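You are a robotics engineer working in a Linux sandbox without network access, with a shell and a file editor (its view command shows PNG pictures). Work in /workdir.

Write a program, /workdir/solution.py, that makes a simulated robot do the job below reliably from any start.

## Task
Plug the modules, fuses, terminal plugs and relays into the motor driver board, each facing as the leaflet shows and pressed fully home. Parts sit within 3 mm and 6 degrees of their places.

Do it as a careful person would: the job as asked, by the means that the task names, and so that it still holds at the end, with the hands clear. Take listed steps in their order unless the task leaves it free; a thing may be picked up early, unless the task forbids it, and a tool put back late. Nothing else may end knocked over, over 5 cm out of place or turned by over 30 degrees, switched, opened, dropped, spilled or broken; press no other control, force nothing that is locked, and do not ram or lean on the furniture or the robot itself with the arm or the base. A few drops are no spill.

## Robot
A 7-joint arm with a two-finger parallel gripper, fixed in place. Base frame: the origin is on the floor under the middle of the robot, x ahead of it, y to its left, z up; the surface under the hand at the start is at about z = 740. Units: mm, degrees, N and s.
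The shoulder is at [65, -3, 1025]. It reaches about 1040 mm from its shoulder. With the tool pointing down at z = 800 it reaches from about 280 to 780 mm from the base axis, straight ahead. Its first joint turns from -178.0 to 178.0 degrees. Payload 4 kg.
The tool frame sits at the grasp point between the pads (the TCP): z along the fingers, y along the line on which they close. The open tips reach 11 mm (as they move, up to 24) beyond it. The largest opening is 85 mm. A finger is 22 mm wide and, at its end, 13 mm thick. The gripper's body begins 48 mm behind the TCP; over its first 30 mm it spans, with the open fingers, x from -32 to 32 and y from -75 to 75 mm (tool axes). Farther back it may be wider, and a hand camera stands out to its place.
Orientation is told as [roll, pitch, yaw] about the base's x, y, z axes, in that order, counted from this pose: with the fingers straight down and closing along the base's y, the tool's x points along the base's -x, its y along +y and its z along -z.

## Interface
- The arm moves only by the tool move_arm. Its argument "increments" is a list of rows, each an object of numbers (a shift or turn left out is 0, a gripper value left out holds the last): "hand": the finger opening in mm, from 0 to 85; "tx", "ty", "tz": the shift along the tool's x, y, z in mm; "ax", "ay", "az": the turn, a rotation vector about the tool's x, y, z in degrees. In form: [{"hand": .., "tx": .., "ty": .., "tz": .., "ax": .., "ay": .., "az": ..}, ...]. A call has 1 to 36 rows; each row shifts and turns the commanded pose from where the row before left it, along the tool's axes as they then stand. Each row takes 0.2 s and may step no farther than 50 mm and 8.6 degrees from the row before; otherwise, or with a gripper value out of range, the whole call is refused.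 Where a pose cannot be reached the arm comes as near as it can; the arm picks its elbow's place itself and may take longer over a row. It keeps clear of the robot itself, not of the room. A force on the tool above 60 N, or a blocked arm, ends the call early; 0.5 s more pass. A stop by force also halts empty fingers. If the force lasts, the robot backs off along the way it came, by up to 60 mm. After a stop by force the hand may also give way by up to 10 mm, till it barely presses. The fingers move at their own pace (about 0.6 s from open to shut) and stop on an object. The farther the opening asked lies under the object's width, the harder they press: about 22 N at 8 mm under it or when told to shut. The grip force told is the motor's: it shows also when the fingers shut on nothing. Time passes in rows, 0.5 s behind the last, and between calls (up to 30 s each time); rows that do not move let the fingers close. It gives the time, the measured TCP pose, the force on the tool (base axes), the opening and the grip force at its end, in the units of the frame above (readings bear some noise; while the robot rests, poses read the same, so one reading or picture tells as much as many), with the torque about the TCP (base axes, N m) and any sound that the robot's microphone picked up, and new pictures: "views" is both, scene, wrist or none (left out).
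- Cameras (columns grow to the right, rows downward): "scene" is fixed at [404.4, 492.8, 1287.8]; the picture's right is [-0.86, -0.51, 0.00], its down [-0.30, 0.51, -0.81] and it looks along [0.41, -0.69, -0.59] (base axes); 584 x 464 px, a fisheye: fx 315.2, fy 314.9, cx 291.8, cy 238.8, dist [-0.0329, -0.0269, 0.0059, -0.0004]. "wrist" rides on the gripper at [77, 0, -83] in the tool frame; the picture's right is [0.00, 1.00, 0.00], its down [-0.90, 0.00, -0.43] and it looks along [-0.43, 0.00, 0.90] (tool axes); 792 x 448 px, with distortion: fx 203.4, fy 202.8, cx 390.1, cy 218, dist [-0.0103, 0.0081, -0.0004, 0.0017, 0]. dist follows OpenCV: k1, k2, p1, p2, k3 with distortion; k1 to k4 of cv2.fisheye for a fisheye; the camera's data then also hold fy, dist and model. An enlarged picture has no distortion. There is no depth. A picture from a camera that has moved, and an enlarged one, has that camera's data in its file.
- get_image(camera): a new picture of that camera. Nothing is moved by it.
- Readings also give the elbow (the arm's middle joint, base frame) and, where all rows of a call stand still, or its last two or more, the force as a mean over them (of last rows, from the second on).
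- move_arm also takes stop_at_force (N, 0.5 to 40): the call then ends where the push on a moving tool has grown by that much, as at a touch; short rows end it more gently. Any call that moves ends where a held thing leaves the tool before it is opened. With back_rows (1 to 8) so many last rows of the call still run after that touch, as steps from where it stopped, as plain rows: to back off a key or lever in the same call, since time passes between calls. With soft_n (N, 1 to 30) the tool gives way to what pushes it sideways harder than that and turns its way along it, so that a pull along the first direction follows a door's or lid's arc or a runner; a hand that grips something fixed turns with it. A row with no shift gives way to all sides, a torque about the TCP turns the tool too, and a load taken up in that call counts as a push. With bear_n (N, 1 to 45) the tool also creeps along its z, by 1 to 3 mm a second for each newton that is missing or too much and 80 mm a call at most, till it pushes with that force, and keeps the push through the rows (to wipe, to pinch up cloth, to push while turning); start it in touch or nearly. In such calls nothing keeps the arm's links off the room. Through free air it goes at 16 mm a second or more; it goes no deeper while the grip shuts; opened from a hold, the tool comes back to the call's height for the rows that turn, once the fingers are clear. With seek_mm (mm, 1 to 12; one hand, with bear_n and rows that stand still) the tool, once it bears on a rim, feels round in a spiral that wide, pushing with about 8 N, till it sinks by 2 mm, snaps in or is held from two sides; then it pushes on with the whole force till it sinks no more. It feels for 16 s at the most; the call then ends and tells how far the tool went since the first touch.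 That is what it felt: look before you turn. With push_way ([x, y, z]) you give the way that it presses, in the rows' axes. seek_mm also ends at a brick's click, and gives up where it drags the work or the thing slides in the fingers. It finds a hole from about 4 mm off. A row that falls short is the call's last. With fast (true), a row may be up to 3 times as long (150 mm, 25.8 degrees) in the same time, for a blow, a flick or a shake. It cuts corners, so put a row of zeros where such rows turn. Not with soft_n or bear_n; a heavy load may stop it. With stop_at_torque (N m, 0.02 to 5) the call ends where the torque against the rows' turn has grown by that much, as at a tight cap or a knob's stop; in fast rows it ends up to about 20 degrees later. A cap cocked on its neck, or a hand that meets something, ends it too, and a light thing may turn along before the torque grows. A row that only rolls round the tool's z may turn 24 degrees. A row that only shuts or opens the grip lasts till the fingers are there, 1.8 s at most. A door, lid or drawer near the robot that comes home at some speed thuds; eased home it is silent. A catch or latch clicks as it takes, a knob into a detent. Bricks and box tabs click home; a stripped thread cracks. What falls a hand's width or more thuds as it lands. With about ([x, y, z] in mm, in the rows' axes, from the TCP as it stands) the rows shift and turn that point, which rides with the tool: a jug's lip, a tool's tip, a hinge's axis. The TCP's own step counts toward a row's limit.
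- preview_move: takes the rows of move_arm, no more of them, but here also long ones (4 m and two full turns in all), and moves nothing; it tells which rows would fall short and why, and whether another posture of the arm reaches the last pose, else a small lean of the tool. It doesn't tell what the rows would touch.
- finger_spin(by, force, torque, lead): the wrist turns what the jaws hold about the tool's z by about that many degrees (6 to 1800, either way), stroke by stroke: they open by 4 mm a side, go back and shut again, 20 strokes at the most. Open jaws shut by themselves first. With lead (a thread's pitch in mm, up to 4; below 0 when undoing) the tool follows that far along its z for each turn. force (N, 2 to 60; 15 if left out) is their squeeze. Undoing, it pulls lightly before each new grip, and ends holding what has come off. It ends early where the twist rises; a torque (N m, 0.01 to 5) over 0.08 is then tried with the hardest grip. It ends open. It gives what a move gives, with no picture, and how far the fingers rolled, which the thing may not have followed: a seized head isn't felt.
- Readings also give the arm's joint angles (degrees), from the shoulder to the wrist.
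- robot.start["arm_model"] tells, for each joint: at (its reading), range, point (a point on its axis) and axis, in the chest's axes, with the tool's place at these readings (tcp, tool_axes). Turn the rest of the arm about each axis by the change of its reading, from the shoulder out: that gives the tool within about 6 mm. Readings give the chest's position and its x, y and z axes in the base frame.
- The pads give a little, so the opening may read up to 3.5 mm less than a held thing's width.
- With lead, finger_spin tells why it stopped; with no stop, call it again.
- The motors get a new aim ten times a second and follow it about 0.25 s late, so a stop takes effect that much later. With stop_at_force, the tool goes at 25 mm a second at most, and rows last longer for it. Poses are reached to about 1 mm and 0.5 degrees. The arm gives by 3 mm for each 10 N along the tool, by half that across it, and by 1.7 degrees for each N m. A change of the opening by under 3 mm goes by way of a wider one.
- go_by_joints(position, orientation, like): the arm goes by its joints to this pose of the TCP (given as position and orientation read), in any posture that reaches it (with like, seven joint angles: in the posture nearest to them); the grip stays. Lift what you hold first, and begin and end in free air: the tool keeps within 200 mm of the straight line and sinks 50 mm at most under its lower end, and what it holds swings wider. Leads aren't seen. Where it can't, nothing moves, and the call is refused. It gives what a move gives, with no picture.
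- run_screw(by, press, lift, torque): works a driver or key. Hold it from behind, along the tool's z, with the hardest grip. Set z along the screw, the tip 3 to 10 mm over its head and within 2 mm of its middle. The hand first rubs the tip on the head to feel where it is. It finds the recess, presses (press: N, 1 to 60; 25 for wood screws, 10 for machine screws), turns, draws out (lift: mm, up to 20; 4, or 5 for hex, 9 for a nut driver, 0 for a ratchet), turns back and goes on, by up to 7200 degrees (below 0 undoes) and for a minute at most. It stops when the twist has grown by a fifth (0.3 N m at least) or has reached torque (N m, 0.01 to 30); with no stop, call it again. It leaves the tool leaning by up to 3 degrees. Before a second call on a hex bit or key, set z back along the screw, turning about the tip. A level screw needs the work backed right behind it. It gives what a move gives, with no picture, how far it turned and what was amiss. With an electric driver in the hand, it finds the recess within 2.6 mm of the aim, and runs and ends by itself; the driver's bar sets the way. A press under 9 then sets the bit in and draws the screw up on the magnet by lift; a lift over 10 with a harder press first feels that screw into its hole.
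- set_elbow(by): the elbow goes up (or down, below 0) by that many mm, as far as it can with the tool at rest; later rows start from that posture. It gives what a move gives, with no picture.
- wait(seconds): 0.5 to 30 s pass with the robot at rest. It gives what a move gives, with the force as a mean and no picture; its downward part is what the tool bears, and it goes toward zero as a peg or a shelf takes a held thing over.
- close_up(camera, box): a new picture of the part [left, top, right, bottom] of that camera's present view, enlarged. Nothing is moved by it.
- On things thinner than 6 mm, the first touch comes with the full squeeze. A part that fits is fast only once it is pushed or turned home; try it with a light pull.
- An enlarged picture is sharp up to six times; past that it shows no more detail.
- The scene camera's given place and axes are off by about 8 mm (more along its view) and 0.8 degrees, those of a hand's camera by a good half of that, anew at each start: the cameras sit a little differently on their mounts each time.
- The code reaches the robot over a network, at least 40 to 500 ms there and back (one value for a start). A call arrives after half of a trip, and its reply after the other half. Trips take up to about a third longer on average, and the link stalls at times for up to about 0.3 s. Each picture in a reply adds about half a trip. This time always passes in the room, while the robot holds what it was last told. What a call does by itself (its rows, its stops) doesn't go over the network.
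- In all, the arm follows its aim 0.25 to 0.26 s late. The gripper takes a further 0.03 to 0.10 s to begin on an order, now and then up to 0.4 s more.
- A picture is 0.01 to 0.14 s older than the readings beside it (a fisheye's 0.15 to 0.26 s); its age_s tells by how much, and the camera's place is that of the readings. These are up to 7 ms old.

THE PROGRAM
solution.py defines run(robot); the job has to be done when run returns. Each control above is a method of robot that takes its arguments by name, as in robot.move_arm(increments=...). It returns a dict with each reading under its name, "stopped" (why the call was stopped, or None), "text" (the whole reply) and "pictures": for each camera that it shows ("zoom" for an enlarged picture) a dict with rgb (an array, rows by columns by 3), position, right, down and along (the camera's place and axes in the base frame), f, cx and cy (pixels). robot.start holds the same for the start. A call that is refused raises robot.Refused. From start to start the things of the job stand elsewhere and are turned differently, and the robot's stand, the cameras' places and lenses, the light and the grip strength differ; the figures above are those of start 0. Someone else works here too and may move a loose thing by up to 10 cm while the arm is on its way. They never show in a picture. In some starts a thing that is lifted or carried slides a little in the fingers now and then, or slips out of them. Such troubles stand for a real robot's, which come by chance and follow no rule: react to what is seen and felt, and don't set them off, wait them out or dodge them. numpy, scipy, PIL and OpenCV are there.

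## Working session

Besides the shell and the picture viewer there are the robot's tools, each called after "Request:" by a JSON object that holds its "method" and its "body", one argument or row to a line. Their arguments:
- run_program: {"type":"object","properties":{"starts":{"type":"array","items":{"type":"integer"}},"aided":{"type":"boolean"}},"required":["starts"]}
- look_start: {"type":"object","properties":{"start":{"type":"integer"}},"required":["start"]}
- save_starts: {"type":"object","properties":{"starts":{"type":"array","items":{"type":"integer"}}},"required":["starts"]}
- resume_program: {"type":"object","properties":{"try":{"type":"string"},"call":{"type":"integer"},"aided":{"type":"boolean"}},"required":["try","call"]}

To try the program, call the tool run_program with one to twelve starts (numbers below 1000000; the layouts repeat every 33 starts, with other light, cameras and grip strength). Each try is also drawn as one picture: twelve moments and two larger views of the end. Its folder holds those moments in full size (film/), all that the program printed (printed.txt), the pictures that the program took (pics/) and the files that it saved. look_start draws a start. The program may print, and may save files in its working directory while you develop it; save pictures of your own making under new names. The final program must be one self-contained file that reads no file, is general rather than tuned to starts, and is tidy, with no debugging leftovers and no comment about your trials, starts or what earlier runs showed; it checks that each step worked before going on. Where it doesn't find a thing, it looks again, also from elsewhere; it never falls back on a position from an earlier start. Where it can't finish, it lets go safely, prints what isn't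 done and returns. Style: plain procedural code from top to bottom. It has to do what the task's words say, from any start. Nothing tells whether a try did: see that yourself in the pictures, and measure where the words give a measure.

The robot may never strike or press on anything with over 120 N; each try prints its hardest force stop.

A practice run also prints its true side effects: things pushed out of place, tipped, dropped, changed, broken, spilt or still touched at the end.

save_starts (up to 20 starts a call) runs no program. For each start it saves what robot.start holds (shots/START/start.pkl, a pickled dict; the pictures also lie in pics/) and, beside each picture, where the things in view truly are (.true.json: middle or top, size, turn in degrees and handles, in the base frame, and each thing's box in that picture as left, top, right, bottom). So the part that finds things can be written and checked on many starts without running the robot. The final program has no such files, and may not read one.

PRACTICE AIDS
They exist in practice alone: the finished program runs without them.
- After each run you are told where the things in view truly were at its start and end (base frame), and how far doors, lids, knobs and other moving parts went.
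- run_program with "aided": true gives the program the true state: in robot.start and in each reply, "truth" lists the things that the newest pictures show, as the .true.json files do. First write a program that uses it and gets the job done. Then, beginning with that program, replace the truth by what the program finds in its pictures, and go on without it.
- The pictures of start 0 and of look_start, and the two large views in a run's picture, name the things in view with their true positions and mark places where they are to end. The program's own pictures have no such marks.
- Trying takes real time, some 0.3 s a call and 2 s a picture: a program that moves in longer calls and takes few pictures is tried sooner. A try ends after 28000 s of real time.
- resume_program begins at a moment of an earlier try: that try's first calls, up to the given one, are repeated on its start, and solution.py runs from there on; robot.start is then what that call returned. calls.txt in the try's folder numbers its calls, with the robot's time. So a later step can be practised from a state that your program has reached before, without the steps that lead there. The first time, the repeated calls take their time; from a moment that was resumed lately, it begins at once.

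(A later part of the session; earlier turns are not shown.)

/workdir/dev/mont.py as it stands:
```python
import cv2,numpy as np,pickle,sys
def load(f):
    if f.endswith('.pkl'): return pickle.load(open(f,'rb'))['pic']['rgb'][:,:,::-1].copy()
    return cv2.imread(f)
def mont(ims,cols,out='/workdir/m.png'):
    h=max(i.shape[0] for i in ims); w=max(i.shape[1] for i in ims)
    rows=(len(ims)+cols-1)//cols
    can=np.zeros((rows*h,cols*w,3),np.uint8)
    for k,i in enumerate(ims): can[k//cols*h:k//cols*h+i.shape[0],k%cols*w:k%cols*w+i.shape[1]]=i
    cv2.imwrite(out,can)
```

```bash
cd /workdir; cat src/70*.py; cat dev/trace.py dev/lib.py dev/build.sh
```

```text
# ---------------------------------------------------------------------------------------------
# Picking, setting down and plugging in
# ---------------------------------------------------------------------------------------------

SQUEEZE = 10  # how far under a part's width the fingers are told to shut
# Where the pins feel for their slots, along the pads and across them.
FEELING = [(0, 0), (0, 0), (1.6, 0), (-1.6, 0), (0, 1.3), (0, -1.3), (3, 0), (-3, 0)]


def without(parts, part):
    return [other for other in parts if other is not part]


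def view_of(part):
    view = look(middle_of(part), 70)
    paint_backdrop(view, part)
    return view


def shift_seen(part):
    """How far a loose part lies from where it was seen, judged from here; None if it is gone."""
    stiffness = np.diag([3000.0] * 3 + [2, 2, 300])
    pose, agreement = fit_edges(part.name, part.pose, [view_of(part)], prior=(part.pose, stiffness))
    twist = difference(part.pose, pose, KINDS[part.name].middle)
    if agreement < 0.33 or np.linalg.norm(twist[3:]) > 1.8 or apart(pose, part.pose)[1] > 6:
        return np.zeros(3) if part.confirmed else None
    return twist[3:] * [1, 1, 0] * (0.6 if agreement > 0.6 else 0)


def pick(plan):
    """Take hold of a loose part and lift it."""
    part, out = plan.part, way_out(plan.tool)
    part.failed.append(plan.tool)
    travel(shifted(plan.tool, HOVER * out), plan.opening)
    shift = shift_seen(part)
    if shift is None:
        part.failed.pop()
        raise Setback("it isn't where it was")
    part.pose, tool = shifted(part.pose, shift), shifted(plan.tool, shift)
    slide(shifted(tool, 30 * out))
    if not feel(shifted(tool, 4 * out), 4, stride=4):
        feel(tool, 3, stride=1)
    if job.reading["stopped"] and apart(job.tool, tool)[0] > 2.5:
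        raise Setback("the fingers met something on their way down")
    edge_to(tool, 0.45 if KINDS[part.name].symmetric else 0.7)
    part.grip = inverse(job.tool) @ part.pose
    part.grip[1, 3] = (inverse(tool) @ part.pose)[1, 3]
    set_fingers(max(plan.width - SQUEEZE, 0))
    part.width, part.first_grip = job.reading["opening"], part.grip
    if not max(plan.width - 6, 2) < part.width < plan.width + 3:
        set_fingers(plan.opening)
        raise Setback("the fingers didn't close on it as planned")
    job.held = part
    slide(shifted(tool, 6 * UP), stride=3)
    slide(shifted(tool, HOVER * UP), stride=15)
    measure_grip(part)


def measure_grip(part):
    """See how the held part sits in the fingers, where it may slide, turn or jam askew.

    Gives the fit, with its lead over the part facing the other way.
    """
    name, middle, view = part.name, KINDS[part.name].middle, view_of(part)
    axes, expected = np.kron(np.eye(2), job.tool[:3, :3]), job.tool @ part.first_grip
    firm, loose = ((expected, axes @ np.diag(stiffness) @ axes.T)
                   for stiffness in ([2e4, 2000, 2e4, 4, 10, 4], [300, 30, 300, 0.5, 10, 0.5]))
    sight, closing = unit(middle_of(part) - view.camera[:3, 3]), job.tool[:3, 1]
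    slips = np.array([np.r_[np.radians(askew * sight + turned * closing), slid * np.cross(sight, closing)]
                      for askew, turned, slid in itertools.product((0, -8, 8), (0, -20, 20), (0, -3, 3))])
    fits = [fit_edges(name, expected, [view], prior=firm)]
    fits += [fit_edges(name, pose, [view], prior=loose) for pose in twisted(expected, middle, slips)]
    rated = rate_fits(name, fits, [view])
    fit = next(fit for fit in rated if fit.pose is fits[0][0])
    if rated[0].merit > fit.merit + 0.1 * KINDS[name].area and rated[0].agreement > fit.agreement - 0.05:
        fit = rated[0]
        part.first_grip = inverse(job.tool) @ fit.pose
    part.pose, part.grip = fit.pose, inverse(job.tool) @ fit.pose
    fit.lead = facing_lead(fit, [view])
    return fit


def let_go(part, spare):
    """Ease off, open the fingers by `spare` mm and draw them away."""
    follow([shifted(job.tool, 0.2 * UP)] * 2)
    job.held = None
    set_fingers(min(part.width + spare, 85), rows=3)
    start, out = job.aim, way_out(job.aim)
    slide(shifted(start, 10 * out), stride=5)
    slide(shifted(start, HOVER * out))


def lower_until_touch(goal):
    if not feel(shifted(goal, 5 * UP), 4, stride=4):
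        feel(shifted(goal, -3 * UP), 2.5, stride=0.8)


def put_aside(part):
    """Set the held part down on a free stretch of the table, so that it can be gripped better."""
    seat = next(seat_of(spot) for spot in job.todo if spot[1] == part.name)
    for tool in resting_places(part, seat):
        lying = tool @ part.grip
        try:
            travel(shifted(tool, HOVER * UP))
        except Setback:
            if job.held is None:
                raise
            continue
        measure_grip(part)
        if apart(lying @ inverse(part.grip), tool)[1] < 10:
            tool = lying @ inverse(part.grip)
        slide(shifted(tool, 25 * UP))
        lower_until_touch(tool)
        let_go(part, 10)
        return
    raise Setback("there is no place to set it down")


def pushes(home, start, stride):
    """Push down in steps from `start` mm above the tool pose `home`, giving way to the side.

    After each step it gives the tool's height above `home` and the force; it ends at a snap.
    """
    idle, aside = np.array(job.reading["ft_force"]), np.zeros(3)
    outward = unit((home[:3, 3] - job.shoulder) * [1, 1, 0])
    force, job.snapped = np.zeros(3), False
    for height in np.arange(start - stride, -40, -stride):
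        goal = shifted(home, aside + height * UP - 0.06 * max(force[2], 0) * outward)
        moved = follow(straight(job.aim, goal, stride / 2 + 0.1) + [goal])
        force = job.reading["ft_force"] - idle
        yield job.tool[2, 3] - home[2, 3], force[2]
        if job.snapped or not moved:
            return
        aside[:2] += force[:2] / 8 * (force[2] > 2)


def push_in(home, pins):
    """Push the held part's pins into the slots under them; tells whether they went in."""
    touch = None
    for height, force in pushes(home, pins + 1, 2.5):
        if job.snapped:
            return True
        if force < 2.5 and height < pins - 4.5:
            return False
        if touch is None and force > 2:
            touch = height
        if force > 15 and touch - height < 0.9:
            return False
        if force > 22:
            return True
    return False


def in_socket(name, pose, seat):
    """Whether a part at some pose has its pins in the socket and faces the right way."""
    x, y, height = (inverse(seat) @ pose)[:3, 3]
    return (np.hypot(x, y) < 2.2 and -3 < height < KINDS[name].pin_length - 0.5
            and min(apart(pose, turned)[1] for turned in seats(name, seat)) < 14)


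def best_seat(part, seat):
    """The seat, turned by half a turn if that suits the grip; None if the grip doesn't allow it."""
    poses, widths = inverse(part.grip)[None], np.array([part.width])
    costs = [seating_costs(part, shifted(pose, 3 * UP), poses, widths)[0]
             for pose in seats(part.name, seat)]
    return seats(part.name, seat)[np.argmin(costs)] if np.isfinite(min(costs)) else None


def plug_in(part, seat):
    """Feel the held part into its socket and let go of it there; tells whether that worked."""
    pins, seat = KINDS[part.name].pin_length, best_seat(part, seat)
    if seat is None:
        return False
    travel(shifted(seat @ inverse(part.grip), (pins + 40) * UP))
    for along, across in FEELING:
        slide(shifted(seat @ inverse(part.grip), (pins + 14) * UP))
        fit = measure_grip(part)
        if fit.agreement < 0.25 or min(part.lead, 200) + fit.lead < 0 or best_seat(part, seat) is None:
            return False
        home = seat @ inverse(part.grip)
        closing = unit(home[:3, 1] * [1, 1, 0])
        home = shifted(home, along * np.cross(closing, UP) + across * closing)
        slide(shifted(home, (pins + 12) * UP), stride=8)
        if feel(shifted(home, (pins + 3) * UP), 4, stride=3):
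            slide(shifted(job.tool, 15 * UP), stride=5)
            continue
        edge_to(shifted(home, (pins + 2.5) * UP), 0.8)
        if push_in(home, pins):
            if not job.snapped:
                follow([shifted(job.tool, -1.5 * UP)] * 2)
                measure_grip(part)
            if job.snapped or in_socket(part.name, part.pose, seat):
                let_go(part, 8)
                part.pose = seat
                return True
        slide(shifted(job.tool, (pins + 6) * UP), stride=4)
    return False


def looks_home(part, views):
    """Whether a plugged part shows in the views as it should at its seat."""
    stiffness = np.diag([3000, 3000, 3000, 5, 5, 5])
    fit, = rate_fits(part.name, [fit_edges(part.name, part.pose, views, prior=(part.pose, stiffness))],
                     views)
    distance, angle = apart(fit.pose, part.pose)
    return (fit.agreement > 0.4 and fit.match > 0.3 and distance < 2.2 and angle < 5
            and facing_lead(fit, views) > -30)


def press_home(part):
    """Press a part that stands in its socket with the fingertips; tells whether it feels home."""
    opening, top = KINDS[part.name].press
    turns = turn("z", [0, 180] if opening else [0, 180, 90, 270]) @ TOOL_DOWN
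    tools = part.pose @ make_pose(turns, (top + tip_reach(opening)) * UP)
    openings = np.full(len(tools), opening)
    costs = reach_costs(tools) + room_costs(tools, openings, openings, surroundings(part))
    costs += abs(posture(tools)[0] - job.reading["joint angles"]).max(1) / 200
    home = tools[costs.argmin()]
    travel(shifted(home, 45 * UP), opening)
    slide(shifted(home, 14 * UP))
    touched = feel(shifted(home, -2.5 * UP), 3, stride=2)
    height = job.tool[2, 3] - home[2, 3]
    if touched and height < KINDS[part.name].pin_length + 2:
        for height, force in pushes(home, height, 4):
            if force > 28 or height < -3:
                break
    slide(shifted(job.tool, 8 * UP), stride=4)
    slide(shifted(home, HOVER * UP))
    return touched and (job.snapped and abs(height) < 2.5 or -1.6 < height < 0.8)


def make_sure(part):
    """Look at a plugged part from two sides and press it; tells whether it is home."""
    views = []
    for _ in range(2):
        views.append(look_anew(middle_of(part), 80, views))
        paint_backdrop(views[-1], part)
    fit = search_pose(part.name, views, middle_of(part), 4, [part.pose, shifted(part.pose, 3 * UP)])
    if fit.agreement > 0.45 and fit.match > 0.3 and not in_socket(part.name, fit.pose, part.pose):
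        return False
    return press_home(part)


def get_free():
    """After a setback: put down what is still held and lift the hand clear of everything."""
    part = job.held
    if part is not None:
        height = above_ground(place(part.pose, KINDS[part.name].hull)).min()
        try:
            lower_until_touch(shifted(job.tool, -max(height, 0) * UP))
            let_go(part, 10)
        except Setback:
            pass
    tips = place(job.tool, corners(finger_boxes(0, 85)).reshape(-1, 3))[:, 2].min()
    if tips < job.table + HOVER:
        slide(shifted(job.tool, (job.table + HOVER + 5 - tips) * UP), stride=8)


def look_again(part):
    """Forget where a part was and find it afresh; gives it if it is near its old place."""
    job.loose, job.fitted = without(job.loose, part), without(job.fitted, part)
    point, known = middle_of(part), len(job.loose)
    if not (above_ground(point) < 30 and inspect(point) and part.name not in missing()):
        search_for(part.name, point)
    for found in job.loose[known:]:
        if found.name == part.name and np.linalg.norm(middle_of(found) - point) < 30:
            if apart(found.pose, part.pose)[0] < 2.5:
                found.failed, found.confirmed = part.failed, True
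            return found
    return None


def choose(name, seat):
    """A plan for the next grip that brings one of a kind of part nearer to a seat, or None.

    What lies on the socket is taken away first; a part that can't be gripped squarely is
    pinched and moved, or else its neighbours are.
    """
    room = KINDS[name].solid + [[-2, -2, 0], [2, 2, 30]]
    in_the_way = [part for part in job.loose if clearance(seat[None], room, [part_body(part)])[0] < 0]
    parts = sorted((part for part in job.loose if part.name == name),
                   key=lambda part: apart(part.pose, job.tool)[0] + 300 * len(part.failed))
    for part in in_the_way[:1] or parts:
        plan = plan_grip(part, seat) if part.name == name else None
        if plan is not None:
            return plan
    neighbours = [other for part in parts for other in job.loose
                  if other is not part and apart(part.pose, other.pose)[0] < 80]
    return next(filter(None, map(plan_pinch, in_the_way + parts + neighbours)), None)


def note_fitted(part, seat):
    part.pose = seat
    job.loose, job.fitted = without(job.loose, part), job.fitted + [part]


def fit_part(spot):
    """Get a part into one of the PLACES; tells whether it is home."""
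    label, name, _, _ = spot
    seat = seat_of(spot)
    for attempt in range(14):
        if attempt == 8:
            job.loose = []
            follow_up(survey(1), 1.0, -2.5)
        if not any(part.name == name for part in job.loose):
            search_for(name)
        part = next((part for part in job.loose
                     if part.name == name and in_socket(name, part.pose, seat)), None)
        plan, set_down = None if part else choose(name, seat), False
        if not part and not plan:
            return False
        part = part or plan.part
        try:
            if plan:
                pick(plan)
                set_down = not (plan.direct and plug_in(part, seat))
            if set_down:
                put_aside(part)
            else:
                note_fitted(part, seat)
                if plan and job.snapped and looks_home(part, [view_of(part)]) or make_sure(part):
                    return True
        except Setback as setback:
            print(f"{label}: {setback}")
            get_free()
            set_down = False
        found = look_again(part)
        if set_down and found and rest_of(found.name, found.pose) != rest_of(part.name, part.pose):
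            job.toppled[part.name, rest_of(part.name, part.pose)] += 1
    return False


def review():
    """Look over the board once more; a place whose part doesn't pass goes back on the list."""
    views = board_views(0)
    for spot in [spot for spot in PLACES if spot not in job.todo]:
        part = min(job.fitted, key=lambda part: apart(part.pose, seat_of(spot))[0])
        near = sorted((view for view in views if inside(view, project(view, middle_of(part)), 40)),
                      key=lambda view: -pixels_per_mm(view, middle_of(part)))[:3]
        for view in near:
            paint_backdrop(view, part)
        if not (near and looks_home(part, near) or make_sure(part)):
            job.todo.append(spot)
            look_again(part)


def begin(robot):
    """Note what the robot tells of itself at the start."""
    job.robot, job.random = robot, np.random.default_rng(0)
    job.held, job.board, job.leaflet, job.loose, job.fitted = None, None, None, [], []
    job.todo, job.snapped, job.searches, job.toppled = list(PLACES), False, 0, Counter()
    note(robot.start)
    job.aim = job.tool
    pan, lift = robot.start["arm_model"]["point"][:2]
    chest = make_pose(np.transpose(robot.start["chest axes"]), robot.start["chest position"])
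    job.shoulder = place(chest, np.array([pan[0], pan[1], lift[2]]))
    wrist = robot.start["pictures"]["wrist"]
    job.mount = inverse(job.tool) @ camera_pose(wrist)
    job.lens = SimpleNamespace(size=np.array(wrist["rgb"].shape[1::-1]), focal=wrist["f"],
                               centre=np.array([wrist["cx"], wrist["cy"]]))


def run(robot):
    begin(robot)
    try:
        follow_up(set_up(), 1.0, -2.5)
        for _ in range(3):
            for spot in list(job.todo):
                if fit_part(spot):
                    job.todo.remove(spot)
            review()
            if not job.todo:
                break
        travel(aimed(0, 0, job.board[:3, 3], 280), 85)
    except (Setback, robot.Refused) as setback:
        print(f"Stopped: {setback}")
        get_free()
    print("Not done: " + ", ".join(spot[0] for spot in job.todo) if job.todo else "All parts are home.")


import pickle, time, traceback, copy
np.set_printoptions(precision=2,suppress=True,linewidth=200)
DEV=SimpleNamespace(n=0,depth=0,last=None,calls=0,pics=0,steps=None)
def LOG(*a):
    with open('log.txt','a') as f: print('%6.1f'%job.reading['time'],' '*DEV.depth,*a,file=f)
def state():
    return {k:v for k,v in vars(job).items() if k not in('robot','reading','random')}|{'reading':{k:v for k,v in job.reading.items() if k not in('pictures','arm_model')}}
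def savev(name,view):
    v=SimpleNamespace(**{k:x for k,x in vars(view).items() if k not in('backdrop','blockers','rgb')}); v.rgb=view.rgb.round().clip(0,255).astype(np.uint8); v.job=state()
    pickle.dump(v,open(name+'.pkl','wb'))
def dump(name): pickle.dump(state(),open(name+'.pkl','wb'))
def desc(p): return '%s %s tilt %.0f yaw %.0f'%(p.name,middle_of(p).round(1),np.degrees(np.arccos(np.clip(p.pose[2,2],-1,1))),np.degrees(np.arctan2(p.pose[1,0],p.pose[0,0])))
def wrap(name,before=None,after=None):
    f=globals()[name]
    def g(*a,**k):
        if before: 
            t=before(*a,**k)
            if t is not None: LOG(name,t)
        DEV.depth+=1
        try: r=f(*a,**k)
        except Setback as e:
            DEV.depth-=1
            if not getattr(e,'logged',0): LOG(name,'SETBACK',e); e.logged=1
            raise
        DEV.depth-=1
        if after:
            t=after(r,*a,**k)
            if t is not None: LOG(name,'->',t)
        return r
    globals()[name]=g
def _look(r,*a,**k):
    DEV.n+=1; r.n=DEV.n; savev('v%03d'%DEV.n,r); DEV.last=r
wrap('look',None,_look)
def _note(r,reply):
    st=str(reply.get('stopped') or ''); h=reply.get('heard')
    if (h and h!='snap') or (st and 'as much as was asked' not in st): return 'HEARD %s STOPPED %s F %s open %s'%(h,st[:90],reply['ft_force'],reply['opening'])
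wrap('note',None,_note)
def _fe(r,*a,**k): DEV.fe=r
wrap('fit_edges',None,_fe)
def _rf(r,*a): DEV.rf=getattr(DEV,'rf',[])[-3:]+[r]
wrap('rate_fits',None,_rf)
def _fl(r,*a): DEV.fl=r
wrap('facing_lead',None,_fl)
wrap('calibrate',None,lambda r,*a:'%s board %s'%(r,job.board[:3,3]))
wrap('set_up',None,lambda r:dump('job') or 'table %.2f leaflet %s'%(job.table,job.leaflet[:3,3]))
wrap('search_pose',None,lambda r,n,v,*a:'%s v%s agree %.2f match %.2f lead %.0f merit %.0f'%(desc(r),[x.n for x in v],r.agreement,r.match,r.lead,r.merit))
wrap('inspect',None,lambda r,p:'FOUND '+desc(job.loose[-1])+' lead %.0f'%job.loose[-1].lead if r else 'NOTHING at %s'%p.round())
wrap('follow_up',None,lambda r,*a:'missing %s'%dict(missing()))
wrap('search_for',lambda *a:a); wrap('survey',lambda *a:a)
wrap('fit_part',lambda s:'=== %s'%s[0],lambda r,s:None if r else 'FAILED')
def _plan(b,p,*a):
    DEV.calls+=1; dump('plan%02d'%DEV.calls)
    if b is None: return '#%d NONE '%DEV.calls+desc(p)
    return '#%d %s cost %.1f %s w%.0f o%.0f lean %.0f/%.0f'%(DEV.calls,desc(p),b.cost,'' if b.direct else 'ASIDE',b.width,b.opening,lean_of(b.tool),lean_of(inverse(p.pose)@b.tool))
wrap('plan_grip',None,_plan); wrap('plan_pinch',None,_plan)
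wrap('shift_seen',None,lambda r,p:'%s v%d agree %.2f'%(r,DEV.n,DEV.fe[1]))
wrap('edge_to',None,lambda r,g,*a:'err %s Fz %.1f'%((job.tool[:3,3]-g[:3,3]).round(1),job.reading['ft_force'][2]))
def _mg0(p): DEV.g=p.first_grip
def _mg(r,p):
    m=KINDS[p.name].middle; d=difference(DEV.g,p.grip,m); return '%s v%d agree %.2f match %.1f lead %.0f r%s t%s open %.1f %s'%(p.name,DEV.n,r.agreement,r.match,r.lead,np.degrees(d[:3]).round(0),d[3:].round(1),job.reading['opening'],'' if p.first_grip is DEV.g else 'SLID')
wrap('measure_grip',_mg0,_mg)
_pushes=pushes
def pushes(*a):
    DEV.steps=[]
    for h,f in _pushes(*a):
        DEV.steps.append('%.1f:%.0f'%(h,f)); yield h,f
wrap('push_in',None,lambda r,home,*a:'%s snap %s off %s | %s'%(r,job.snapped,(job.tool-home)[:3,3].round(1),' '.join(DEV.steps)))
wrap('travel'); wrap('pick'); wrap('plug_in',None,lambda r,*a:None if r else 'FALSE'); wrap('put_aside',None,lambda r,p:desc(p))
def _lh0(p,v): DEV.rf=[]; DEV.fl=np.nan
def _lh(r,p,v):
    f=DEV.rf[0][0]; return '%s %s v%s agree %.2f match %.1f lead %.0f d %s ang %.1f'%('ok' if r else 'DOUBT',p.name,[x.n for x in v],f.agreement,f.match,DEV.fl,(f.pose-p.pose)[:3,3].round(1),apart(f.pose,p.pose)[1])
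wrap('looks_home',_lh0,_lh)
def _ph0(p): DEV.steps=[]
wrap('press_home',_ph0,lambda r,p:'%s %s snap %s | %s'%(r,p.name,job.snapped,' '.join(DEV.steps))); wrap('get_free',lambda:''); wrap('make_sure',None,lambda r,p:r); wrap('review',lambda:'')
_run=run
def run(robot):
    t0=time.process_time()
    try: _run(robot)
    except Exception: LOG(traceback.format_exc()); print('CRASH')
    LOG('END cpu %.0f pics %d todo %s'%(time.process_time()-t0,DEV.n,[s[0] for s in job.todo])); dump('end')
import glob,sys,json,pickle,time
sys.path.insert(0,'/workdir/dev')
for _f in sorted(glob.glob('/workdir/src/*.py')):
    exec(compile(open(_f).read(),_f,'exec'),globals())
from mont import mont
np.set_printoptions(precision=2,suppress=True,linewidth=200)
def truth(s): return json.load(open(f'/workdir/shots/{s}/pics/000_scene.true.json'))['things']
def overlay(view,name,pose,up=2,size=None,col=(255,255,0),im=None):
    kind=KINDS[name]; pts,_,_=edge_points(kind.boxes,0.25)
    o=place(inverse(pose),view.camera[:3,3]); d=pts-o
    ok=np.concatenate([(1-np.minimum(cast(kind.boxes,o,q)[0],1))*np.linalg.norm(q,axis=1)<.15 for q in np.array_split(d,len(d)//2000+1)])
    if im is None: im=cv2.resize((255*(np.clip(view.rgb[:,:,::-1],0,255)/255.)**.7).astype(np.uint8),None,fx=up,fy=up,interpolation=cv2.INTER_CUBIC)
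    q=((project(view,place(pose,pts[ok]))+.5)*up-.5).round().astype(int); k=(q>=0).all(1)&(q<im.shape[1::-1]).all(1); im[q[k,1],q[k,0]]=col
    if size:
        m=(q.min(0)+q.max(0))//2; im=cv2.getRectSubPix(im,size,(float(m[0]),float(m[1])))
    return im
def loadv(f,cal=True):
    v=pickle.load(open(f,'rb')); v.rgb=v.rgb.astype(np.float32); v.backdrop=None
    if cal: v.camera=mounted(v.told,job.mount_error)
    return v
def loadjob(d):
    for k,v in pickle.load(open(d+'/job.pkl','rb')).items(): setattr(job,k,v)
    job.random=np.random.default_rng(0); job.shoulder=np.array([60.,0,1025]); job.loose=[]; job.fitted=[]; job.held=None; job.toppled=Counter(); job.reading={'opening':85,'joint angles':[0,30,0,90,0,60,0]}
def kname(n): return next(k for k in KINDS if all(w in n for w in k.split()))
def bgr(v): return np.clip(v.rgb[:,:,::-1],0,255).astype(np.uint8).copy()
def loadstate(run,n):
    """view n of a traced run, with the job as it was then"""
    v=pickle.load(open(f'/workdir/runs/{run}/v{n:03d}.pkl','rb')); v.rgb=v.rgb.astype(np.float32); v.backdrop=None
    for k,x in v.job.items(): setattr(job,k,x)
    job.random=np.random.default_rng(0); return v
#!/bin/bash
# usage: build.sh [extra files]  -> solution.py
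cd /workdir; cat src/*.py "$@" > solution.py; python3 -m py_compile solution.py && echo built $(wc -l < solution.py)
```

```bash
cd /workdir; cat dev/t7.py; dev/build.sh dev/trace.py
```

```text
from lib import *
import os
def do(d):
    s=int(d.split('start')[1]); loadjob(d); T=[t for t in truth(s) if t['name']!='leaflet']; out={}
    job.leaflet=find_leaflet([loadv(f) for f in sorted(glob.glob(d+'/s?.pkl'))])
    for i,t in enumerate(T):
        name=kname(t['name']); vs=[loadv(f'{d}/p{i:02d}_{k}.pkl') for k in range(2)]
        for v in vs: paint_backdrop(v)
        f=search_pose(name,vs,np.array(t['centre'])+job.random.normal(size=3)*3,5); out[i]=f
        e=place(f.pose,KINDS[name].middle)-t['centre']; tilt=np.degrees(np.arccos(f.pose[2,2])); yaw=np.degrees(np.arctan2(f.pose[1,0],f.pose[0,0])); dy=(yaw-t['yaw']+180)%360-180
        if KINDS[name].symmetric: dy=(dy+90)%180-90
        bad=np.linalg.norm(e)>1.8 or abs(tilt-t['tilt'])>3 or (abs(dy)>3 and abs(f.pose[2,0])<.8)
        f.bad=bad
        if bad or f.lead<25 or f.match<1 or f.agreement<.5: print(s,i,name,e,'tilt %.0f/%d dyaw %.0f agree %.2f match %.2f lead %.0f'%(tilt,t['tilt'],dy,f.agreement,f.match,f.lead),'BAD'*int(bad),flush=True)
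    pickle.dump(out,open(d+'/fits.pkl','wb'))
if __name__=='__main__':
    from multiprocessing import Pool
    for k in KINDS: silhouettes(k)
    Pool(2).map(do,sys.argv[1:] or sorted(glob.glob('runs/01[12]_*')),1)
built 2335
```

Request:
{"method": "run_program", "body": {
  "starts": [0,2]
}}

```text
start 0: the program ran to its end; ended at 1729 s after 2324 calls; force stops 0; side effects: none; picture: runs/016_start0/film.png
truly, at the start (base frame, mm): plug-in relay middle [622.0, 499.0, 761.0], turned 155.0 degrees; plug-in relay middle [408.0, 157.0, 761.0], turned -77.0 degrees; plug-in relay middle [775.0, -301.0, 761.0], turned 145.0 degrees; stepper driver middle [441.0, 103.0, 751.0], turned -149.0 degrees; stepper driver middle [743.0, 451.0, 751.0], turned 32.0 degrees; wide terminal plug middle [535.0, 283.0, 751.0], turned 142.0 degrees; wide terminal plug middle [569.0, -75.0, 754.0], turned -158.0 degrees; wide terminal plug middle [715.0, -222.0, 750.0], turned 178.0 degrees; display module middle [461.0, -81.0, 749.0], turned -29.0 degrees; processor module middle [727.0, 256.0, 747.0], turned -156.0 degrees; narrow terminal plug middle [703.0, 472.0, 750.0], turned 19.0 degrees; red blade fuse middle [673.0, 368.0, 746.0], turned -1.0 degrees; brown blade fuse middle [455.0, 6.0, 742.0], turned -87.0 degrees; grey blade fuse middle [468.0, 241.0, 742.0], turned 35.0 degrees
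truly, at the end (base frame, mm): plug-in relay middle [671.0, 130.0, 780.0], turned -90.0 degrees; plug-in relay middle [671.0, 180.0, 780.0], turned -90.0 degrees; plug-in relay middle [671.0, 80.0, 780.0], turned -89.0 degrees; stepper driver middle [611.0, 180.0, 767.0], turned -90.0 degrees; stepper driver middle [611.0, 130.0, 767.0], turned -89.0 degrees; stepper driver middle [611.0, 80.0, 768.0], turned -92.0 degrees; wide terminal plug middle [555.0, 130.0, 767.0], turned -90.0 degrees; wide terminal plug middle [555.0, 80.0, 767.0], turned -90.0 degrees; wide terminal plug middle [555.0, 180.0, 767.0], turned -90.0 degrees; display module middle [671.0, 20.0, 765.0], turned -89.0 degrees; processor module middle [611.0, 20.0, 763.0], turned -90.0 degrees; narrow terminal plug middle [555.0, 20.0, 767.0], turned -90.0 degrees; red blade fuse middle [557.0, -40.0, 768.0], turned -90.0 degrees; brown blade fuse middle [611.0, -40.0, 769.0], turned 90.0 degrees; grey blade fuse middle [671.0, -40.0, 769.0], turned 90.0 degrees; leaflet middle [877.0, 167.0, 873.0], turned -93.0 degrees
DRIVER 3: it slipped out of the fingers
FUSE 5 A: there is no free way for the arm
FUSE 10 A: there is no free way for the arm
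FUSE 10 A: there is no place to set it down
FUSE 10 A: the fingers didn't close on it as planned
FUSE 10 A: the fingers didn't close on it as planned
FUSE 10 A: it slipped out of the fingers
FUSE 10 A: there is no free way for the arm
FUSE 10 A: there is no free way for the arm
All parts are home.

start 2: the program ran to its end; ended at 1216 s after 689 calls; force stops 0; side effects: none; picture: runs/016_start2/film.png
truly, at the start (base frame, mm): plug-in relay middle [697.0, 177.0, 761.0], turned -153.0 degrees; plug-in relay middle [676.0, 37.0, 761.0], turned -22.0 degrees; plug-in relay middle [393.0, -17.0, 761.0], turned 41.0 degrees; stepper driver middle [388.0, 197.0, 751.0], turned 8.0 degrees; stepper driver middle [528.0, 441.0, 751.0], turned -42.0 degrees; stepper driver middle [461.0, -376.0, 751.0], turned -168.0 degrees; wide terminal plug middle [591.0, 438.0, 750.0], turned 53.0 degrees; wide terminal plug middle [547.0, -207.0, 754.0], turned -99.0 degrees; wide terminal plug middle [357.0, -142.0, 750.0], turned -118.0 degrees; display module middle [607.0, -171.0, 753.0], turned -152.0 degrees; processor module middle [360.0, 110.0, 747.0], turned 97.0 degrees; narrow terminal plug middle [707.0, 324.0, 750.0], turned -134.0 degrees; red blade fuse middle [546.0, 318.0, 746.0], turned -56.0 degrees; brown blade fuse middle [667.0, -187.0, 742.0], turned 72.0 degrees; grey blade fuse middle [744.0, 301.0, 742.0], turned -60.0 degrees
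truly, at the end (base frame, mm): plug-in relay middle [621.0, 80.0, 780.0], turned -90.0 degrees; plug-in relay middle [621.0, 30.0, 780.0], turned -90.0 degrees; plug-in relay middle [621.0, 130.0, 780.0], turned -90.0 degrees; stepper driver middle [561.0, 130.0, 767.0], turned -91.0 degrees; stepper driver middle [561.0, 80.0, 767.0], turned -91.0 degrees; stepper driver middle [561.0, 30.0, 768.0], turned -90.0 degrees; wide terminal plug middle [505.0, 30.0, 767.0], turned -90.0 degrees; wide terminal plug middle [505.0, 130.0, 768.0], turned -90.0 degrees; wide terminal plug middle [505.0, 80.0, 767.0], turned -90.0 degrees; display module middle [621.0, -30.0, 765.0], turned -90.0 degrees; processor module middle [561.0, -31.0, 763.0], turned -90.0 degrees; narrow terminal plug middle [505.0, -30.0, 768.0], turned -90.0 degrees; red blade fuse middle [507.0, -90.0, 768.0], turned -90.0 degrees; brown blade fuse middle [561.0, -90.0, 768.0], turned -90.0 degrees; grey blade fuse middle [621.0, -90.0, 768.0], turned 90.0 degrees; leaflet middle [854.0, 0.0, 873.0], turned -93.0 degrees
All parts are home.
```

```bash
cd /workdir; cut -c1-190 runs/016_start2/log.txt | grep -v "edge_to\|search_pose" | head -170
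```

```text
   0.0   survey (0,)
  53.7   calibrate -> [1.   1.   1.   1.   0.98 1.  ] board [564.35  24.47 752.99]
  74.7   calibrate -> [1.   1.   1.   1.   0.98 1.  ] board [564.3   24.49 753.5 ]
  74.7  set_up -> table 739.90 leaflet [760.47   1.48 739.39]
  83.5   inspect -> FOUND wide plug [ 357.1 -142.5  750. ] tilt 0 yaw -118 lead 165
  94.0   inspect -> FOUND relay [393.2 -17.1 760.9] tilt 0 yaw 41 lead 583
 105.3   inspect -> FOUND processor module [359.9 110.3 746.7] tilt 0 yaw 96 lead 372
 123.9   inspect -> FOUND stepper driver [386.9 197.3 751. ] tilt 0 yaw 8 lead 209
 133.9   inspect -> FOUND red fuse [545.3 317.6 746.1] tilt 87 yaw -56 lead 264
 143.6   inspect -> FOUND stepper driver [526.4 440.1 751. ] tilt 0 yaw -42 lead 77
 154.1   inspect -> FOUND wide plug [589.6 437.6 749.5] tilt 1 yaw 52 lead 107
 167.7   inspect -> FOUND narrow plug [706.1 324.2 749.9] tilt 2 yaw -133 lead 135
 181.2   inspect -> FOUND grey fuse [743.6 300.7 741. ] tilt 87 yaw 120 lead 227
 197.4   inspect -> FOUND relay [697.  177.6 759.8] tilt 0 yaw -154 lead 1115
 210.4   inspect -> FOUND relay [675.9  37.1 760.4] tilt 2 yaw -22 lead 743
 222.9   inspect -> FOUND display module [ 606.6 -170.8  752.7] tilt 0 yaw -152 lead 353
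 238.8   inspect -> FOUND brown fuse [ 666.4 -187.1  741.5] tilt 88 yaw 73 lead 144
 251.6   inspect -> FOUND wide plug [ 545.8 -206.3  754. ] tilt 0 yaw -99 lead 293
 262.9   inspect -> FOUND stepper driver [ 461.2 -377.   751. ] tilt 0 yaw -166 lead 194
 262.9  follow_up -> missing {}
 262.9  fit_part === PROCESSOR
 262.9   plan_grip -> #1 processor module [359.9 110.3 746.7] tilt 0 yaw 96 cost 3.2  w18 o27 lean 0/0
 272.7    shift_seen -> [-0.07 -0.22 -0.  ] v44 agree 0.89
 285.5    measure_grip -> processor module v45 agree 0.74 match 1.6 lead 205 r[ 0. -0.  0.] t[0.  0.7 0.2] open 17.8 
 297.5    measure_grip -> processor module v46 agree 0.86 match 1.5 lead 469 r[-0. -0.  0.] t[-0.4 -0.8 -0.5] open 17.8 
 314.2    push_in -> True snap True off [0.2 0.3 0.1] | 6.2:4 5.2:8 4.9:12 3.6:13 3.0:17 0.1:16
 320.4   looks_home -> ok processor module v[47] agree 0.91 match 2.1 lead 592 d [-0.1  0.1  0.1] ang 0.3
 320.4  fit_part === DISPLAY
 320.4   plan_grip -> #2 display module [ 606.6 -170.8  752.7] tilt 0 yaw -152 cost 2.1  w19 o28 lean 0/0
 327.5    shift_seen -> [-0.13 -0.33  0.  ] v48 agree 0.75
 340.4    measure_grip -> display module v49 agree 0.75 match 1.1 lead 624 r[ 0.  0. -0.] t[ 0.  -0.3  0. ] open 18.9 
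 350.2    measure_grip -> display module v50 agree 0.73 match 1.6 lead 615 r[-0. -0.  0.] t[ 0.3 -0.8  0.1] open 18.9 
 371.1    push_in -> True snap False off [-0.1  0.1 -0.9] | 5.2:3 4.2:5 3.0:7 0.6:7 -0.5:9 -0.7:13 -0.8:16 -0.9:20 -0.9:22
 372.3    measure_grip -> display module v51 agree 0.74 match 1.5 lead 619 r[-0.  0.  0.] t[ 0.3 -0.8  0.1] open 18.9 
 413.3    press_home -> True display module snap False | 0.0:7 -0.1:13 -0.2:19 -0.3:25 -0.4:31
 413.3   make_sure -> True
 413.3  fit_part === DRIVER 1
 413.3   plan_grip -> #3 stepper driver [386.9 197.3 751. ] tilt 0 yaw 8 cost 2.4  w12 o20 lean 0/0
 421.9    shift_seen -> [-0.04 -0.34  0.  ] v54 agree 0.92
 433.4    measure_grip -> stepper driver v55 agree 0.90 match 1.9 lead 28 r[-2.  0. -1.] t[ 0.  -0.8  0.6] open 11.6 SLID
 442.3    measure_grip -> stepper driver v56 agree 0.85 match 1.3 lead 1 r[ 0. -0. -0.] t[-0.3  0.8 -0.4] open 11.6 
 457.5    push_in -> True snap True off [-0.1 -0.   0.1] | 5.9:2 5.1:6 3.9:8 2.8:9 0.1:10
 463.1   looks_home -> ok stepper driver v[57] agree 0.89 match 1.7 lead 198 d [-0.4  0.4  0.1] ang 0.8
 463.1  fit_part === DRIVER 2
 463.1   plan_grip -> #4 stepper driver [526.4 440.1 751. ] tilt 0 yaw -42 cost 2.4  w12 o20 lean 0/0
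 470.0    shift_seen -> [ 0.28  0.16 -0.  ] v58 agree 0.94
 484.1    measure_grip -> stepper driver v59 agree 0.86 match 1.8 lead 19 r[-0. -1.  0.] t[ 0.4 -0.6  0.4] open 11.5 
 493.2    measure_grip -> stepper driver v60 agree 0.99 match 1.3 lead 2 r[-0. -1.  0.] t[ 0.2 -0.4  0.2] open 11.5 
 508.9    push_in -> True snap True off [-0.   0.8 -0. ] | 5.9:3 4.8:7 4.0:8 3.0:11 -0.0:11
 514.5   looks_home -> ok stepper driver v[61] agree 0.79 match 1.6 lead 168 d [-0.1  0.4 -0.1] ang 0.9
 514.5  fit_part === DRIVER 3
 514.5   plan_grip -> #5 stepper driver [ 461.2 -377.   751. ] tilt 0 yaw -166 cost 2.4  w12 o20 lean 0/0
 522.0    shift_seen -> [0.1  0.14 0.  ] v62 agree 0.95
 535.9    measure_grip -> stepper driver v63 agree 0.77 match 1.9 lead -30 r[0. 0. 0.] t[-0.5  0.6 -0.3] open 11.7 
 543.3    measure_grip -> stepper driver v64 agree 0.86 match 1.0 lead -17 r[-0.  0.  0.] t[-0.7 -0.2 -0.6] open 11.7 
 557.2    push_in -> True snap True off [0.3 0.9 1.1] | 6.0:3 5.3:7 3.9:8 1.1:8
 563.0   looks_home -> ok stepper driver v[65] agree 0.90 match 1.6 lead 192 d [-0.1  0.4 -0.1] ang 1.5
 563.0  fit_part === FUSE 2 A
 563.0   plan_grip -> #6 grey fuse [743.6 300.7 741. ] tilt 87 yaw 120 cost 15.4 ASIDE w19 o28 lean 12/75
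 568.9    shift_seen -> [ 0.07 -0.16  0.  ] v66 agree 0.64
 583.4    measure_grip -> grey fuse v67 agree 0.83 match 2.3 lead 70 r[-0. -7. -0.] t[-0.9 -0.3 -0.8] open 18.8 SLID
 590.1    measure_grip -> grey fuse v68 agree 0.69 match 2.5 lead 70 r[-0. -0.  0.] t[0.5 0.2 0.4] open 18.8 
 604.0   put_aside -> grey fuse [435.9 485.9 741.9] tilt 87 yaw 100
 610.0   inspect -> FOUND grey fuse [436.3 485.6 742. ] tilt 87 yaw 99 lead 192
 610.0   plan_grip -> #7 grey fuse [436.3 485.6 742. ] tilt 87 yaw 99 cost 8.9  w19 o28 lean 49/38
 626.0    shift_seen -> [-0.04  0.03  0.  ] v71 agree 0.74
 639.1    measure_grip -> grey fuse v72 agree 0.84 match 2.5 lead 70 r[-0. -7.  2.] t[ 0.2 -0.1  0.4] open 19.1 SLID
 651.2    measure_grip -> grey fuse v73 agree 0.85 match 1.8 lead 70 r[ 0. 10.  0.] t[ 1.8 -0.1  0.4] open 19.1 SLID
 666.5    push_in -> True snap True off [-0.1  0.1  0.1] | 5.8:3 4.8:4 3.7:6 2.8:9 0.1:9
 672.3   looks_home -> ok grey fuse v[74] agree 0.98 match 1.6 lead 70 d [ 0.4 -0.5  0.4] ang 0.2
 672.3  fit_part === FUSE 5 A
 672.3   plan_grip -> #8 brown fuse [ 666.4 -187.1  741.5] tilt 88 yaw 73 cost 14.1 ASIDE w19 o23 lean 6/82
 680.6    shift_seen -> [ 0.  0. -0.] v75 agree 0.57
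 694.4    measure_grip -> brown fuse v76 agree 0.80 match 1.7 lead 70 r[1. 3. 3.] t[-1.4  0.1 -1.2] open 19.0 SLID
 702.6    measure_grip -> brown fuse v77 agree 0.73 match 1.0 lead 70 r[ 0. -1. -0.] t[ 0.8 -0.2  0.5] open 19.0 
 716.6   put_aside -> brown fuse [ 509.3 -416.4  742.3] tilt 87 yaw -40
 723.4   inspect -> FOUND brown fuse [ 508.7 -417.4  742.1] tilt 87 yaw 142 lead 334
 723.4   plan_grip -> #9 brown fuse [ 508.7 -417.4  742.1] tilt 87 yaw 142 cost 7.9  w19 o28 lean 57/30
 735.9    shift_seen -> [-0.29 -0.17 -0.  ] v80 agree 0.88
 750.0    measure_grip -> brown fuse v81 agree 0.93 match 1.5 lead 70 r[-0.  0.  0.] t[ 0.5 -0.1  0.4] open 18.7 
 758.4    measure_grip -> brown fuse v82 agree 0.85 match -0.1 lead 70 r[-0.  0.  0.] t[ 1.2 -0.3  0.9] open 18.7 
 772.1    push_in -> True snap True off [0.7 0.5 0.4] | 6.8:4 6.0:8 5.4:10 3.2:11 0.4:10
 778.1   looks_home -> ok brown fuse v[83] agree 0.98 match 2.2 lead 70 d [ 0.2  0.5 -0.2] ang 0.2
 778.1  fit_part === FUSE 10 A
 778.1   plan_grip -> #10 red fuse [545.3 317.6 746.1] tilt 87 yaw -56 cost 12.5  w19 o23 lean 49/38
 784.3    shift_seen -> [-0.18 -0.5   0.  ] v84 agree 0.97
 795.8    measure_grip -> red fuse v85 agree 0.93 match 2.4 lead 70 r[-0.  0.  0.] t[-0.2  0.2 -0.1] open 19.0 
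 803.9    measure_grip -> red fuse v86 agree 0.90 match 0.5 lead 70 r[-0.  0.  0.] t[ 0.8 -0.2  0.7] open 19.0 
 818.3    push_in -> True snap True off [0.5 0.3 0.2] | 5.9:3 5.0:6 3.8:7 3.1:9 0.2:10
 824.5   looks_home -> ok red fuse v[87] agree 0.98 match 1.7 lead 70 d [ 0.2  0.3 -0.2] ang 0.2
 824.5  fit_part === MOTOR 1
 824.5   plan_grip -> #11 wide plug [ 545.8 -206.3  754. ] tilt 0 yaw -99 cost 2.0  w14 o23 lean 0/0
 832.3    shift_seen -> [-0.03 -0.47  0.  ] v88 agree 0.94
 844.0    measure_grip -> wide plug v89 agree 0.76 match 1.9 lead 204 r[-0.  0. -0.] t[-0.2 -1.  -0.1] open 13.9 
 851.6    measure_grip -> wide plug v90 agree 0.65 match 0.3 lead 118 r[-0. -0.  0.] t[-0.3 -0.7 -0.2] open 13.9 
 868.3    push_in -> True snap True off [-0.2 -0.3  1.7] | 7.5:3 6.4:4 5.6:9 4.5:11 1.7:9
 874.1   looks_home -> ok wide plug v[91] agree 0.77 match 1.0 lead 122 d [-0.1 -0.3  0.4] ang 0.2
 874.1  fit_part === MOTOR 2
 874.1   plan_grip -> #12 wide plug [ 357.1 -142.5  750. ] tilt 0 yaw -118 cost 2.2  w14 o23 lean 8/8
 880.6    shift_seen -> [-0.57  0.24  0.  ] v92 agree 0.89
 894.9    measure_grip -> wide plug v93 agree 0.88 match 1.6 lead 170 r[-2.  2. -0.] t[ 0.2 -0.6  1. ] open 13.8 SLID
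 901.8    measure_grip -> wide plug v94 agree 0.77 match 0.9 lead 150 r[-0. -0.  0.] t[ 0.  -0.1 -0.1] open 13.8 
 916.9    push_in -> True snap True off [-0.3  1.   0.6] | 7.3:3 6.4:5 5.0:10 4.1:12 0.6:10
 922.7   looks_home -> ok wide plug v[95] agree 0.80 match 1.0 lead 89 d [0.1 0.3 0.1] ang 0.3
 922.7  fit_part === MOTOR 3
 922.7   plan_grip -> #13 wide plug [589.6 437.6 749.5] tilt 1 yaw 52 cost 1.8  w14 o23 lean 1/0
 928.6    shift_seen -> [0.04 0.23 0.  ] v96 agree 0.95
 942.7    measure_grip -> wide plug v97 agree 0.81 match 1.7 lead 200 r[ 0. -1. -0.] t[ 0.6 -0.1  0.6] open 14.1 
 951.6    measure_grip -> wide plug v98 agree 0.68 match 0.4 lead 107 r[0. 0. 0.] t[0.6 0.1 0.1] open 14.1 
 966.9    push_in -> True snap True off [ 0.6  1.5 -1.8] | 6.4:0 5.5:3 4.6:6 3.3:8 2.4:11 -1.8:9
 972.6   looks_home -> ok wide plug v[99] agree 0.82 match 0.7 lead 134 d [ 0.5 -0.3 -0.1] ang 0.3
 972.6  fit_part === 12 V IN
 972.6   plan_grip -> #14 narrow plug [706.1 324.2 749.9] tilt 2 yaw -133 cost 2.7  w10 o19 lean 9/8
 979.5    shift_seen -> [ 0.25 -0.15 -0.  ] v100 agree 0.83
 992.5    measure_grip -> narrow plug v101 agree 0.79 match 1.2 lead 106 r[ 0. -1.  0.] t[-0.6  0.3 -0.2] open 10.5 
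 999.4    measure_grip -> narrow plug v102 agree 0.81 match -0.3 lead 166 r[ 0.  1. -0.] t[-0.6  0.2 -0.4] open 10.5 
1012.4    push_in -> True snap True off [-0.2 -0.   0.1] | 6.6:2 5.3:3 4.5:7 3.1:9 0.1:7
1018.2   looks_home -> ok narrow plug v[103] agree 0.85 match 1.2 lead 151 d [0.  0.1 0. ] ang 0.1
1018.2  fit_part === RELAY 1
1018.2   plan_grip -> #15 relay [393.2 -17.1 760.9] tilt 0 yaw 41 cost 1.3  w22 o30 lean 7/7
1025.7    shift_seen -> [-0.41 -0.19  0.  ] v104 agree 0.89
1038.6    measure_grip -> relay v105 agree 0.69 match 1.9 lead 1046 r[ 0. -0. -0.] t[-0.1 -0.8 -0.2] open 21.5 
1049.6    measure_grip -> relay v106 agree 0.77 match 1.3 lead 769 r[ 0. -0. -0.] t[-0.3  0.4 -0.1] open 21.5 
1067.9    push_in -> True snap True off [-0.1  0.1  0.2] | 7.1:3 5.9:5 5.5:7 5.3:10 4.1:14 3.5:16 0.2:15
1073.5   looks_home -> ok relay v[107] agree 0.84 match 2.7 lead 1232 d [-0.3  0.4  0.1] ang 0.3
1073.5  fit_part === RELAY 2
1073.5   plan_grip -> #16 relay [697.  177.6 759.8] tilt 0 yaw -154 cost 1.2  w28 o37 lean 0/0
1078.2    shift_seen -> [-0.67 -0.29  0.  ] v108 agree 0.76
1092.0    measure_grip -> relay v109 agree 0.78 match 1.8 lead 505 r[-0.  0.  0.] t[ 0.2  0.1 -1.1] open 28.1 
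1101.6    measure_grip -> relay v110 agree 0.80 match 1.9 lead 745 r[-0.  0. -0.] t[ 0.3 -1.1 -1.1] open 28.1 
1117.7    push_in -> True snap True off [-0.5  0.3  0.1] | 7.0:3 5.9:5 5.4:10 4.5:10 3.6:14 0.1:12
1123.7   looks_home -> ok relay v[111] agree 0.78 match 2.7 lead 1090 d [-0.1  0.4  0.4] ang 0.5
1123.7  fit_part === RELAY 3
1123.7   plan_grip -> #17 relay [675.9  37.1 760.4] tilt 2 yaw -22 cost 1.3  w28 o37 lean 2/0
1130.5    shift_seen -> [-0.14  0.21  0.  ] v112 agree 0.62
1144.7    measure_grip -> relay v113 agree 0.68 match 1.0 lead 59 r[ 0.  0. -0.] t[ 0.1  0.1 -0.5] open 28.2 
1153.2    measure_grip -> relay v114 agree 0.76 match 1.5 lead 361 r[-0.  1. -0.] t[ 0.6 -0.2 -0.3] open 28.2 
1169.9    push_in -> True snap True off [ 0.6  0.7 -0.1] | 6.5:3 5.9:5 5.5:10 5.0:13 3.5:13 -0.1:12
1175.5   looks_home -> ok relay v[115] agree 0.68 match 2.7 lead 1059 d [0.5 0.3 0.5] ang 0.9
1175.5  review 
1196.3   looks_home -> ok processor module v[120, 118, 121] agree 0.72 match 2.3 lead 622 d [ 0.2  0.  -0.1] ang 0.9
1196.3   looks_home -> ok display module v[119, 118, 120] agree 0.80 match 1.7 lead 754 d [ 0.5  0.2 -0.9] ang 0.7
1196.3   looks_home -> ok stepper driver v[117, 119, 116] agree 0.62 match 1.8 lead 140 d [-0.   0.1 -0.3] ang 0.8
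1196.3   looks_home -> ok stepper driver v[119, 117, 118] agree 0.71 match 1.9 lead 191 d [-0.   0.3 -0.2] ang 0.9
1196.3   looks_home -> ok stepper driver v[121, 116, 118] agree 0.64 match 2.5 lead 112 d [ 0.1  0.  -0.3] ang 1.2
1196.3   looks_home -> ok grey fuse v[120] agree 0.98 match 1.8 lead 70 d [ 0.6 -0.3  0.2] ang 0.1
1196.3   looks_home -> ok brown fuse v[120, 118, 119] agree 0.85 match 2.6 lead 70 d [ 0.3 -0.1 -0. ] ang 0.4
1196.3   looks_home -> ok red fuse v[118, 121] agree 0.59 match 2.6 lead 70 d [-0.2 -0.   0.1] ang 0.5
1196.3   looks_home -> ok wide plug v[119, 116] agree 0.78 match 0.9 lead 228 d [0.3 0.6 0.5] ang 0.2
1196.3   looks_home -> ok wide plug v[117, 116, 119] agree 0.70 match 0.8 lead 179 d [ 0.1  0.5 -0. ] ang 0.4
1196.3   looks_home -> ok wide plug v[117, 120, 119] agree 0.59 match 1.0 lead 150 d [-0.   0.3 -0.2] ang 0.6
1196.3   looks_home -> ok narrow plug v[121, 120, 118] agree 0.70 match 0.8 lead 73 d [ 0.4 -0.1  0.4] ang 0.7
1196.3   looks_home -> ok relay v[117] agree 0.90 match 2.7 lead 1353 d [ 0.1 -0.  -0.3] ang 0.6
1196.3   looks_home -> ok relay v[117, 116] agree 0.89 match 2.6 lead 1007 d [ 0.2  0.1 -0.2] ang 0.4
1196.3   looks_home -> ok relay v[119, 121, 116] agree 0.74 match 2.7 lead 1123 d [ 0.4 -0.3 -0.2] ang 1.1
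1216.0  END cpu 286 pics 121 todo []
```

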